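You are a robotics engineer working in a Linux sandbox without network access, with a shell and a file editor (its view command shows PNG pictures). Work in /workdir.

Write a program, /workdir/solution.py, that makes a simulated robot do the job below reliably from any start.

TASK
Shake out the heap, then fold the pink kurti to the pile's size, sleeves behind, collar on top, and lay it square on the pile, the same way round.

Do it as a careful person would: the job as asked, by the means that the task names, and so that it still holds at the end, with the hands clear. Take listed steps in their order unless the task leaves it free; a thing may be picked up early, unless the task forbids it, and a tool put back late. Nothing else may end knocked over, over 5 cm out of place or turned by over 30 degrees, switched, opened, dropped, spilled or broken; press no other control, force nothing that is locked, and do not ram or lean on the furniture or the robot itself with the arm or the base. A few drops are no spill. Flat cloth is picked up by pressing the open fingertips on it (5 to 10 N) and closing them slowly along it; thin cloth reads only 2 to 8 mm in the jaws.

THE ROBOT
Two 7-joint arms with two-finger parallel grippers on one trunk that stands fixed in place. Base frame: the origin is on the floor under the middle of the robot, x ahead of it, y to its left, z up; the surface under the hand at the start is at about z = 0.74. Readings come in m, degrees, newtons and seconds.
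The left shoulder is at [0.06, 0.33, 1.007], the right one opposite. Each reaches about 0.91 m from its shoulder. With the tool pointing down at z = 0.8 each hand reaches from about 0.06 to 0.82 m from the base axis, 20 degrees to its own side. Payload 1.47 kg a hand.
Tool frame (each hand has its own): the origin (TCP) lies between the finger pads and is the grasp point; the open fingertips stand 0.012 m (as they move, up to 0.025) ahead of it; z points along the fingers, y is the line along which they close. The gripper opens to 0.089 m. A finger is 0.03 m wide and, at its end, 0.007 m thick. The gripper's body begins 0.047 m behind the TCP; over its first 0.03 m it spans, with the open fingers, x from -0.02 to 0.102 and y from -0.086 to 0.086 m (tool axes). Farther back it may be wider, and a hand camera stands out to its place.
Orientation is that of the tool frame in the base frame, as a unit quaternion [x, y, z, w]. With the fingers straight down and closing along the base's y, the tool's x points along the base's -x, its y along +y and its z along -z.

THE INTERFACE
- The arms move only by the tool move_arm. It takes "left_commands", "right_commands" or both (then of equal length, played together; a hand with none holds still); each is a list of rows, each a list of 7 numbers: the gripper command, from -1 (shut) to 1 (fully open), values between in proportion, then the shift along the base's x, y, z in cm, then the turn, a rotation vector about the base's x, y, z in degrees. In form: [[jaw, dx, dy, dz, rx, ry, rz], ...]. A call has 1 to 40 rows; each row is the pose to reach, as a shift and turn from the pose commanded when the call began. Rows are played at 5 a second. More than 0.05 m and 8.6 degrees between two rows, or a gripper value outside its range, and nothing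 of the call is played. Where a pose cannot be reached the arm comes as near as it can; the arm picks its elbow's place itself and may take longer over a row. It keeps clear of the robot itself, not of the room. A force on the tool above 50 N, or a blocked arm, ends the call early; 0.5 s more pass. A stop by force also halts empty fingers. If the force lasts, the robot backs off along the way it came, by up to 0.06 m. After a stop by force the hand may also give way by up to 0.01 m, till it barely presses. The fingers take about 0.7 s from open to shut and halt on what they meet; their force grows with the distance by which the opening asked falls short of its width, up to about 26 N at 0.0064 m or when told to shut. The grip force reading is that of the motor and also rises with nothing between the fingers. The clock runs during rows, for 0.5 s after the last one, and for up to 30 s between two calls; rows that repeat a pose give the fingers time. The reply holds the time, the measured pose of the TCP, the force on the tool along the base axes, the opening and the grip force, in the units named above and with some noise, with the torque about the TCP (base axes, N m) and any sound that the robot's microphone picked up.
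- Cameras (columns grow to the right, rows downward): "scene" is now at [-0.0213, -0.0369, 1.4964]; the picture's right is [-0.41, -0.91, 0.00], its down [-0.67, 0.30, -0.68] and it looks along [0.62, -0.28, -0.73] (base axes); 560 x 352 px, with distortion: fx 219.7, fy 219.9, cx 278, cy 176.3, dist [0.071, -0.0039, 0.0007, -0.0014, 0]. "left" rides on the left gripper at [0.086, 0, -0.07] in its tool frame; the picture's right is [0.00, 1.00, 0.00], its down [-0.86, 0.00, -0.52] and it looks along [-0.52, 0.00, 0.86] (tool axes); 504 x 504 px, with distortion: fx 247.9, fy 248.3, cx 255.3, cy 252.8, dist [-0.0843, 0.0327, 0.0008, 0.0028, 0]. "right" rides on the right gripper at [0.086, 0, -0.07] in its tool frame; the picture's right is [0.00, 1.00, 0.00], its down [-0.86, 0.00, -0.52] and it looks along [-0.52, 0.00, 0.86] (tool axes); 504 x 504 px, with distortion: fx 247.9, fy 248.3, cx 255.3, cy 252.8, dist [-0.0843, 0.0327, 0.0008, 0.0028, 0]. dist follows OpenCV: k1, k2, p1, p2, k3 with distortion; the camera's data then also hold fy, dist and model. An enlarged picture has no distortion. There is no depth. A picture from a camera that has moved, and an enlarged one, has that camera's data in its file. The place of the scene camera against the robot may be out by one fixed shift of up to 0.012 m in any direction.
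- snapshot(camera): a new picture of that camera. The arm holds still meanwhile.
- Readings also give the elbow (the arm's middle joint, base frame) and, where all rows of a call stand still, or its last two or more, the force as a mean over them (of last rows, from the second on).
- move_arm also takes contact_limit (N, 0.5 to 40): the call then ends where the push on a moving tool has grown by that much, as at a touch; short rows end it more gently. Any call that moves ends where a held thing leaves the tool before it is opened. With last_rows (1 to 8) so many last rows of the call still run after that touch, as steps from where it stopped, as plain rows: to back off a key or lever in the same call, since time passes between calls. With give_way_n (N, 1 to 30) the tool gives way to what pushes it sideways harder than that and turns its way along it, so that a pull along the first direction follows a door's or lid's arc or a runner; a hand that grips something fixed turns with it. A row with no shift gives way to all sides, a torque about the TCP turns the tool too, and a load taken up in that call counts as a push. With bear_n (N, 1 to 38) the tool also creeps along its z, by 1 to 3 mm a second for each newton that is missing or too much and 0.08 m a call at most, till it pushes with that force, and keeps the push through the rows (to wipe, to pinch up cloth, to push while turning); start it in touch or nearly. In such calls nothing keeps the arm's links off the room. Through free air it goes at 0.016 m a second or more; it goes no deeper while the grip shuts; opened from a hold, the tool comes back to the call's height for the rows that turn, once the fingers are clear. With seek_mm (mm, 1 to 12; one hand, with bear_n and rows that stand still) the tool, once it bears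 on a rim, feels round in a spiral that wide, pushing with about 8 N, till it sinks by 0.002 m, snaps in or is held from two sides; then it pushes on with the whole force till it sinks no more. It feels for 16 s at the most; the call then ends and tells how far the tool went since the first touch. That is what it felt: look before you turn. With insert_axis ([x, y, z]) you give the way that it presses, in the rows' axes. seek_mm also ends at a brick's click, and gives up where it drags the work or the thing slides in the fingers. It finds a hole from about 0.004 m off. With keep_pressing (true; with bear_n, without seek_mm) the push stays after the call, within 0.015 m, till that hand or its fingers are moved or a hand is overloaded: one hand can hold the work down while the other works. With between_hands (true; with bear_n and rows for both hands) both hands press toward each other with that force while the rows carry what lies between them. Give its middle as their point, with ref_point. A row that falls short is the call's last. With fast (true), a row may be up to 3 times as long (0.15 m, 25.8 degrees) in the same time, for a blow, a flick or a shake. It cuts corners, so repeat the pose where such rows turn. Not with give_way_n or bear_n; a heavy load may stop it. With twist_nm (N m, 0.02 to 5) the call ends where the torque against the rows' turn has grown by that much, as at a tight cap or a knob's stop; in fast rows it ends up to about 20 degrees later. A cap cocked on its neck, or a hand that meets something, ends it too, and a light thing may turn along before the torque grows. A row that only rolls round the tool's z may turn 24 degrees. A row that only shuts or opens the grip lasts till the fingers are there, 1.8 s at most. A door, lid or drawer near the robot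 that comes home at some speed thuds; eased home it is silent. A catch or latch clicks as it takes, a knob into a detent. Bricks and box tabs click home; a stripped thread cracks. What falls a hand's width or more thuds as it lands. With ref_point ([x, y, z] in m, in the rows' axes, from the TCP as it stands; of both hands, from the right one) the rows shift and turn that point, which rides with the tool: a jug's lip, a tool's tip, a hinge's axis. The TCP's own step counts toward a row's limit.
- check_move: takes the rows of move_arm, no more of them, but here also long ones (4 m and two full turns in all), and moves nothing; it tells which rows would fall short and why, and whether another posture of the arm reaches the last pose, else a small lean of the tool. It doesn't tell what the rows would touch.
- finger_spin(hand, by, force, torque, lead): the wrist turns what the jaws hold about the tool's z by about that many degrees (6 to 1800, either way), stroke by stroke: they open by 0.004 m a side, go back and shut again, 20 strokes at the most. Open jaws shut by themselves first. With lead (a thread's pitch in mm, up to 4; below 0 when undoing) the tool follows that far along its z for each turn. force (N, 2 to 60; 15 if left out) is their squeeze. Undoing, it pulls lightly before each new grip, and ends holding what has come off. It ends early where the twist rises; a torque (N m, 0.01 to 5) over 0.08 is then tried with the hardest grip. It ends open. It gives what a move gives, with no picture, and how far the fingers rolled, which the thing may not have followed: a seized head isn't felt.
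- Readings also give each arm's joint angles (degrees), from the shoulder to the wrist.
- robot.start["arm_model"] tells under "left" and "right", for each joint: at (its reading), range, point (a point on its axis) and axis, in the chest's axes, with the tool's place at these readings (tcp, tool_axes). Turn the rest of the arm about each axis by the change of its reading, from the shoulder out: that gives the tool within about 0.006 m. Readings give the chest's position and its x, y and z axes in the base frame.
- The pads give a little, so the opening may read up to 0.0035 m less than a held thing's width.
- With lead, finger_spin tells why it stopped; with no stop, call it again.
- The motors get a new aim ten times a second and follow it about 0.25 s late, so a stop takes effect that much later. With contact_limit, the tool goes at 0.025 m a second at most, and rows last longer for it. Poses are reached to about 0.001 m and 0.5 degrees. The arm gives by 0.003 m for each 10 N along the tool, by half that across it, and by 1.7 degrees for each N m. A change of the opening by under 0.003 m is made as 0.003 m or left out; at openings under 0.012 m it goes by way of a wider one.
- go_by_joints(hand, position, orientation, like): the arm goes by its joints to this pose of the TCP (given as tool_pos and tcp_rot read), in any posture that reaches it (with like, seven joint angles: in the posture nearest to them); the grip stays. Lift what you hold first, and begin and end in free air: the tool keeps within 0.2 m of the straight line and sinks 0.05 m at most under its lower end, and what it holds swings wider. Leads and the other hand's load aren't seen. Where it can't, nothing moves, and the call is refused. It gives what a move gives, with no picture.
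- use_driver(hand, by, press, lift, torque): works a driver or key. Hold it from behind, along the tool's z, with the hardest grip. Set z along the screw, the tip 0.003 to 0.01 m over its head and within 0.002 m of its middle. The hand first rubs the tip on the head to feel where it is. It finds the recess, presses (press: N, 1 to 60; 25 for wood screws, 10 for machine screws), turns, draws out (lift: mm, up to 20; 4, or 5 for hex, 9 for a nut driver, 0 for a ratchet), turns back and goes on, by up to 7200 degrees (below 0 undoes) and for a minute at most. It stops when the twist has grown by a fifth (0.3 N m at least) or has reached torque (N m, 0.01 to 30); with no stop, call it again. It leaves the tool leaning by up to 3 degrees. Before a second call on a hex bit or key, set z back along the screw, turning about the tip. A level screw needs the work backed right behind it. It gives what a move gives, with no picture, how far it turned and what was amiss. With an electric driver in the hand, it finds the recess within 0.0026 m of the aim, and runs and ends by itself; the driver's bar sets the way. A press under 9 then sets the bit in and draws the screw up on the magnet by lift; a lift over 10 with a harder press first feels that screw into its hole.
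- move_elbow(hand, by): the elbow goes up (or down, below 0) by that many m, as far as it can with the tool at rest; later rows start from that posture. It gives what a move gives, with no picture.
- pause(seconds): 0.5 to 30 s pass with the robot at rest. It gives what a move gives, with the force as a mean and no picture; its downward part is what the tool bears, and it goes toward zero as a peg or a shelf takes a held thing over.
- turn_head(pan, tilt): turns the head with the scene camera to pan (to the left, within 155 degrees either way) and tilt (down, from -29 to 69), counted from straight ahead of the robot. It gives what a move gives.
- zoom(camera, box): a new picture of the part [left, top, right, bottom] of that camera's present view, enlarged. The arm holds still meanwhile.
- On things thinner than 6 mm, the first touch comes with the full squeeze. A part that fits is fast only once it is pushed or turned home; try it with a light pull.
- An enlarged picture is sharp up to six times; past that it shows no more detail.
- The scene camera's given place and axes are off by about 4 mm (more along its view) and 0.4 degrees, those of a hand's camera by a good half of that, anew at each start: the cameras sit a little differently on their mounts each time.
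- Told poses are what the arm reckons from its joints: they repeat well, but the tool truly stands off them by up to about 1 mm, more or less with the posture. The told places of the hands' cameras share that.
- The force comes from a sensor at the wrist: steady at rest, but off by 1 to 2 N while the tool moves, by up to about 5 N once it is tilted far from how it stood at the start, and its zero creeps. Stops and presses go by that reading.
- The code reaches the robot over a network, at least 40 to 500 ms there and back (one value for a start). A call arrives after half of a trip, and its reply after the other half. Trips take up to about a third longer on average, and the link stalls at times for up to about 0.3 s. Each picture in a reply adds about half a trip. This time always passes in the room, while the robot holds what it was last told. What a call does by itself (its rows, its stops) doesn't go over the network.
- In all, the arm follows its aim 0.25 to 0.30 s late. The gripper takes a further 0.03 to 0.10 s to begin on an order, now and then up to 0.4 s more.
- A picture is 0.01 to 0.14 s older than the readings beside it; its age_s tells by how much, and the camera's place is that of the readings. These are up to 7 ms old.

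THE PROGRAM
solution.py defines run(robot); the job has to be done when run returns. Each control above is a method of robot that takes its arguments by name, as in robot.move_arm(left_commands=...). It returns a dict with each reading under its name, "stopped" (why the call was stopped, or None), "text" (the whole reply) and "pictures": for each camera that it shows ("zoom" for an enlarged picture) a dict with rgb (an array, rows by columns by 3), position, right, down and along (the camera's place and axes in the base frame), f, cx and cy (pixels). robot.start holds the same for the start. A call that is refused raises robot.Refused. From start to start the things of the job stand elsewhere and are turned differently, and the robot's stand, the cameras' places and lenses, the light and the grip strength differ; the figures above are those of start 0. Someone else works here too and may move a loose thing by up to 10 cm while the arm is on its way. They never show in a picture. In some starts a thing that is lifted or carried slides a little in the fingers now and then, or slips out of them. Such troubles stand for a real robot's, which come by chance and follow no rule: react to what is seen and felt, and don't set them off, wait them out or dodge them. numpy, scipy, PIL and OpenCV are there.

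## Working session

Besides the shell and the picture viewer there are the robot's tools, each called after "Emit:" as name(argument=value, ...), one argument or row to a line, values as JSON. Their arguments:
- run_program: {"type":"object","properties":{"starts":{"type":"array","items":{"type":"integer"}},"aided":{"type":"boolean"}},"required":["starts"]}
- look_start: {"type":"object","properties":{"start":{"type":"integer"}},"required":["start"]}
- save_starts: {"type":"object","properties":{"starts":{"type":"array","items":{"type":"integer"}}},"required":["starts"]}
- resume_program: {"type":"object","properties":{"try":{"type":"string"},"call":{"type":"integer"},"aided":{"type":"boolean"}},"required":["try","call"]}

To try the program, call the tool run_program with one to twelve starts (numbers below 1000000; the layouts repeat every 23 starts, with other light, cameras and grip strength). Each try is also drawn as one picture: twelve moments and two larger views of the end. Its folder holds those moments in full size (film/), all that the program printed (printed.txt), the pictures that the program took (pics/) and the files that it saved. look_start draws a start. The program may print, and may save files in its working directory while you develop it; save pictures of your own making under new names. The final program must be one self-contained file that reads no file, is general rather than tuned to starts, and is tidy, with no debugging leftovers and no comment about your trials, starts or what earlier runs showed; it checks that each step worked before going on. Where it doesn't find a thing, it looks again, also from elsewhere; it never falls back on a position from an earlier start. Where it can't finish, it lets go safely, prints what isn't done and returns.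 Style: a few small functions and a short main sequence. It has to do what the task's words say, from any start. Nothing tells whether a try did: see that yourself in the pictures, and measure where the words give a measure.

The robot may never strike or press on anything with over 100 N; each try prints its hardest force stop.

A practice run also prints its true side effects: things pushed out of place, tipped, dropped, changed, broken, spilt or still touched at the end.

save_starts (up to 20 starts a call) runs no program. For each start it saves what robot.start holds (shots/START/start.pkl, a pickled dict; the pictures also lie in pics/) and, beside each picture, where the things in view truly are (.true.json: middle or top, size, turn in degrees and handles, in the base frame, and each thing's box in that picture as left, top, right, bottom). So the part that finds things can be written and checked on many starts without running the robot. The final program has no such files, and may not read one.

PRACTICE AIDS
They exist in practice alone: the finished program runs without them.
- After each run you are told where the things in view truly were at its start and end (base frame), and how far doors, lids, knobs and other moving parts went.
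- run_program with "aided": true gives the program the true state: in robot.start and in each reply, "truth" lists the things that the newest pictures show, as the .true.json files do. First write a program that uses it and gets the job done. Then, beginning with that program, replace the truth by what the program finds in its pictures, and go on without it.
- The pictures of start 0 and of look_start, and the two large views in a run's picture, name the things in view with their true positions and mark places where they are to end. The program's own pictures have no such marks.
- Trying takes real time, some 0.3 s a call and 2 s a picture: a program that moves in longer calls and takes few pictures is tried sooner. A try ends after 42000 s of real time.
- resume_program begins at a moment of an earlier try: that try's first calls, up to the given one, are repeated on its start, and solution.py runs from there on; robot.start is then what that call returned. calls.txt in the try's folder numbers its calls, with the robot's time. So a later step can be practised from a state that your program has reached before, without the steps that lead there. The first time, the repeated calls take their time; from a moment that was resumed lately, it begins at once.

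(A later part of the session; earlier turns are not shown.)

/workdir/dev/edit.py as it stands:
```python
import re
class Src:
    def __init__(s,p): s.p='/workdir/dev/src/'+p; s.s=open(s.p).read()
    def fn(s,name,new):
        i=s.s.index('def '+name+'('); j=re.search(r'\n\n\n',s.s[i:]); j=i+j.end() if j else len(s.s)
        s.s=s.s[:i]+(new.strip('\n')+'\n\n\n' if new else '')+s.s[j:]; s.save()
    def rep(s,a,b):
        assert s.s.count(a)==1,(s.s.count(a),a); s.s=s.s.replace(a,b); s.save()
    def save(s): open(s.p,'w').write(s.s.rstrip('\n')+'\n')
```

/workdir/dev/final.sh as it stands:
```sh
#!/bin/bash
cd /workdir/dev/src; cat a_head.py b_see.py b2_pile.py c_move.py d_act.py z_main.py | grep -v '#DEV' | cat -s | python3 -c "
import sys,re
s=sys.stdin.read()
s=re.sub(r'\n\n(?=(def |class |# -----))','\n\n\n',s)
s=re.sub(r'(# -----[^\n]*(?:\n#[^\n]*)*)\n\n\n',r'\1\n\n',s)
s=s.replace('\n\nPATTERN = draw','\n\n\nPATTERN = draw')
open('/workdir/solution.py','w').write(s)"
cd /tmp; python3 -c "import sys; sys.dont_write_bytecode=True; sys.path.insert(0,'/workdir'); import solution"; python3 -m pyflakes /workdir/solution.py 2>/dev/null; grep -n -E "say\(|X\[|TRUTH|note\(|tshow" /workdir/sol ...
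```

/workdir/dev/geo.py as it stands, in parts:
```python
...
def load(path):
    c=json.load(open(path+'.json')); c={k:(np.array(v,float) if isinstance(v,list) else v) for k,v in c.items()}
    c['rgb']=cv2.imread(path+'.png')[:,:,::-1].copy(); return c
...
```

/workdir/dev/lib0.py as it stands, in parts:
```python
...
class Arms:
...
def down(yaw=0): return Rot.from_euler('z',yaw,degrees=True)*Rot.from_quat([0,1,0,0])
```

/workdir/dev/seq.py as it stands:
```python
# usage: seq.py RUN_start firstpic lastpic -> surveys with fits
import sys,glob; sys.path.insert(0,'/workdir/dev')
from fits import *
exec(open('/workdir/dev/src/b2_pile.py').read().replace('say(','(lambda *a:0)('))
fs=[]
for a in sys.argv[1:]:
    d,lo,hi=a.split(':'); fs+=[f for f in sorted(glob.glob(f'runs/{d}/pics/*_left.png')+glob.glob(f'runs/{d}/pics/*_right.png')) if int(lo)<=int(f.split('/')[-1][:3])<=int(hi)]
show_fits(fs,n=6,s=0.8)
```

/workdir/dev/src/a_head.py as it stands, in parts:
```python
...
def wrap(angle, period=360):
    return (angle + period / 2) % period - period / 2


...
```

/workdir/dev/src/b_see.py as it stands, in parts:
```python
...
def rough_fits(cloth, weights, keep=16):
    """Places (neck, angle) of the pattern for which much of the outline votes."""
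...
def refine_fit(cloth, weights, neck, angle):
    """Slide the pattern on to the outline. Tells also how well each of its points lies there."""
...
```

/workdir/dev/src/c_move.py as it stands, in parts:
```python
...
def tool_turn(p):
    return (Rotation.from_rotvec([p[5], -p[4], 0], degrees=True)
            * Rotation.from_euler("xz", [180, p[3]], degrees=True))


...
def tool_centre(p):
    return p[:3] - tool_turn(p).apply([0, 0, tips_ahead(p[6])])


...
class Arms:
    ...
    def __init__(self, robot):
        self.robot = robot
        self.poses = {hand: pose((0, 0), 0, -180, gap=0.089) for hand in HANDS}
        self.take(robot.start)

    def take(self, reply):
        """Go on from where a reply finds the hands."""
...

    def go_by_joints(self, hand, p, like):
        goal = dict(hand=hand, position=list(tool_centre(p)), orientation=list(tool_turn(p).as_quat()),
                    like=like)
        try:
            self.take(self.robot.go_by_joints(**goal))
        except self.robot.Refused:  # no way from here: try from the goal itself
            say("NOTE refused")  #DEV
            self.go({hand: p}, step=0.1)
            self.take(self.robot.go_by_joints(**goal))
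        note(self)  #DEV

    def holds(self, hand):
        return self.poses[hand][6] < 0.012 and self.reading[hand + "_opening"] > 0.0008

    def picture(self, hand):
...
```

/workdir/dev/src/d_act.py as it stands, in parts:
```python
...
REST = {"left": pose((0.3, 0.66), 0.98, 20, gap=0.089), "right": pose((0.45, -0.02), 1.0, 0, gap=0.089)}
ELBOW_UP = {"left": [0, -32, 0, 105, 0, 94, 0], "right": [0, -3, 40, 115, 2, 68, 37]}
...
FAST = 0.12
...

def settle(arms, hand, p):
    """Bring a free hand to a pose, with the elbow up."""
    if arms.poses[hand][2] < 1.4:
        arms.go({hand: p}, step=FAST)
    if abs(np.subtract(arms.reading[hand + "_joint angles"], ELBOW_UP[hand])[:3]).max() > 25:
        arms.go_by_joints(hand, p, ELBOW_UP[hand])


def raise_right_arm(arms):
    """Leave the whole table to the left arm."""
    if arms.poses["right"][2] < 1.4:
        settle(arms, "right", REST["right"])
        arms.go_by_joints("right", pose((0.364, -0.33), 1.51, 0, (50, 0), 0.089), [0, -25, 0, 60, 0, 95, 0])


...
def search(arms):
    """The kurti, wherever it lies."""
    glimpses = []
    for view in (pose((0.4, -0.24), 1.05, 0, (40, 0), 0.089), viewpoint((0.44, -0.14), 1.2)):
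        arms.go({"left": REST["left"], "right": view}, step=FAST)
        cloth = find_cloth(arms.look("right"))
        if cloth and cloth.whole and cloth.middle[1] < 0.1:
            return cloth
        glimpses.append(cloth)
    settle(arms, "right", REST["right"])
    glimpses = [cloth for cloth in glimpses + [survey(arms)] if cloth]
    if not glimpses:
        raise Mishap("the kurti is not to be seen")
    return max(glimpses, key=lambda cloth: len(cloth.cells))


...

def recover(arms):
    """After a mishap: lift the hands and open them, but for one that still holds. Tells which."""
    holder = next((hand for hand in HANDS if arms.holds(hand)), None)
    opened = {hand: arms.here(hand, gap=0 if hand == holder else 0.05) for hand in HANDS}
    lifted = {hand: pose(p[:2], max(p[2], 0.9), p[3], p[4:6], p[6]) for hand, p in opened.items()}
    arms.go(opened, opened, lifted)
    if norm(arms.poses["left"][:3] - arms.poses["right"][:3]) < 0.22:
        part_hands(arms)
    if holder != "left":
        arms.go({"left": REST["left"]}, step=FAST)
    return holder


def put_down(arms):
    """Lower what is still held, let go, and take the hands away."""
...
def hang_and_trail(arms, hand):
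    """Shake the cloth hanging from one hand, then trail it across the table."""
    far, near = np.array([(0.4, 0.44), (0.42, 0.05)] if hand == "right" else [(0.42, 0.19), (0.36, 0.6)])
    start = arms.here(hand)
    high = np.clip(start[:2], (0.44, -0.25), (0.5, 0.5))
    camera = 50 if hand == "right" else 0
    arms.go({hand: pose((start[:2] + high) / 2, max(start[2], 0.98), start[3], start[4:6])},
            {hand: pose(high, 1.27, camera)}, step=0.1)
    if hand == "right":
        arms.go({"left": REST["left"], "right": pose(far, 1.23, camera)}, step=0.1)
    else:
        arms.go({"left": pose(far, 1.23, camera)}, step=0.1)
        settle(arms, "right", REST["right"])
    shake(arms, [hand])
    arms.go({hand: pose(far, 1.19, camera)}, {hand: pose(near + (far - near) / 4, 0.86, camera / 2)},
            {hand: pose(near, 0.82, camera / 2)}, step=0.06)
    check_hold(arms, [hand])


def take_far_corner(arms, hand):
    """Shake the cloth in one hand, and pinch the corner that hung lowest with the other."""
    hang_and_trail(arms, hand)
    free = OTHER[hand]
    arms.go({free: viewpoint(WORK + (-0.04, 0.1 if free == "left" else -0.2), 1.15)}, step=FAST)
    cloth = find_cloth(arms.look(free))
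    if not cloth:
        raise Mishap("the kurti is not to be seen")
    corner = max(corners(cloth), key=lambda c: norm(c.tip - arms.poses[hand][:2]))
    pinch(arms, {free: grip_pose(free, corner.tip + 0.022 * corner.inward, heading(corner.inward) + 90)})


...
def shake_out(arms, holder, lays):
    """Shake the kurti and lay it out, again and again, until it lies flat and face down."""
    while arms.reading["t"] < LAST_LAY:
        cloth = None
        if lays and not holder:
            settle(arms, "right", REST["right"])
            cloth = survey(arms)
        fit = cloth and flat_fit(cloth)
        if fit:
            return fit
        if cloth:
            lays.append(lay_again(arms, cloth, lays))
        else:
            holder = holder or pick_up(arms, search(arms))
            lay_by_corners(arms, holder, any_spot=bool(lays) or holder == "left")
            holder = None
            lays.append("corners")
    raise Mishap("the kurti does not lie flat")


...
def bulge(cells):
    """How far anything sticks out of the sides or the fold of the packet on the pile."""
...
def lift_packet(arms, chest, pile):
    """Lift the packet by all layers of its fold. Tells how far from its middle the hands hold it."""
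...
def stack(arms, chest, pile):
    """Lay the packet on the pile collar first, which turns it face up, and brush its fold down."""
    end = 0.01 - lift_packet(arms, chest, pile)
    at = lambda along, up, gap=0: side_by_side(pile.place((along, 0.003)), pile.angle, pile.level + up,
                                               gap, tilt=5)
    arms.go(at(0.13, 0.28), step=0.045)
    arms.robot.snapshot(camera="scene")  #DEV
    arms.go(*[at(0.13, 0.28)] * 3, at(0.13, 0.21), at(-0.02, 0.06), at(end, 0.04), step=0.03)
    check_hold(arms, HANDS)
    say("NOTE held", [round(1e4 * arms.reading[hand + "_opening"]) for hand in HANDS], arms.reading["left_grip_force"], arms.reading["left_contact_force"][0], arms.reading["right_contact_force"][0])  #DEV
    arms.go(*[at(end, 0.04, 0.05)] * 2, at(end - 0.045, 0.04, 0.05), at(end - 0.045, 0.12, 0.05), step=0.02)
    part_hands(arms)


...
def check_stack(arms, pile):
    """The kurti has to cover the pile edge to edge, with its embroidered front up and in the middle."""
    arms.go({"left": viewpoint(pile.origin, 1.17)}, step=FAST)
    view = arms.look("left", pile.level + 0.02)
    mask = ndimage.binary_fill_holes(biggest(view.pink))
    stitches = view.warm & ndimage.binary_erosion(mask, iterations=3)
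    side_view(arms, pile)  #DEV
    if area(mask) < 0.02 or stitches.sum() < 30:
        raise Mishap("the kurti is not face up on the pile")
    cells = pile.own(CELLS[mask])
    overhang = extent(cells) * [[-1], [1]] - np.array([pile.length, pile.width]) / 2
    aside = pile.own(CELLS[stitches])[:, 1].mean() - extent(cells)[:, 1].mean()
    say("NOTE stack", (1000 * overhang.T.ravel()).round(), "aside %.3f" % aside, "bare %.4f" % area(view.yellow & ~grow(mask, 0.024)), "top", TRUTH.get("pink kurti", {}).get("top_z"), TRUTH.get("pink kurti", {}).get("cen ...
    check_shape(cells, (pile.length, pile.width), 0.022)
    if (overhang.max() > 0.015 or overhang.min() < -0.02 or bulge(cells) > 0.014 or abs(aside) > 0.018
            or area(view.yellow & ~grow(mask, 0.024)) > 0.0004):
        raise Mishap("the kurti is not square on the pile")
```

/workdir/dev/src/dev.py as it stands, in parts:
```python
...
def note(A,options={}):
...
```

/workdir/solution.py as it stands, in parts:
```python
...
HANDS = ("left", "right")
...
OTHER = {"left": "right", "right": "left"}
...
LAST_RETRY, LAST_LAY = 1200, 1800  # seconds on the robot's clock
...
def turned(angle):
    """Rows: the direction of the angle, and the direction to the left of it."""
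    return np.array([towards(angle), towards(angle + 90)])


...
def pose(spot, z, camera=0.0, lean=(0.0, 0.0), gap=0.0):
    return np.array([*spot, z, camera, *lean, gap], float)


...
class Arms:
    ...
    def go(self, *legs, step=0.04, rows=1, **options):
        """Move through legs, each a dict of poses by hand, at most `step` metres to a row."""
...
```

View /workdir/viz/a.png

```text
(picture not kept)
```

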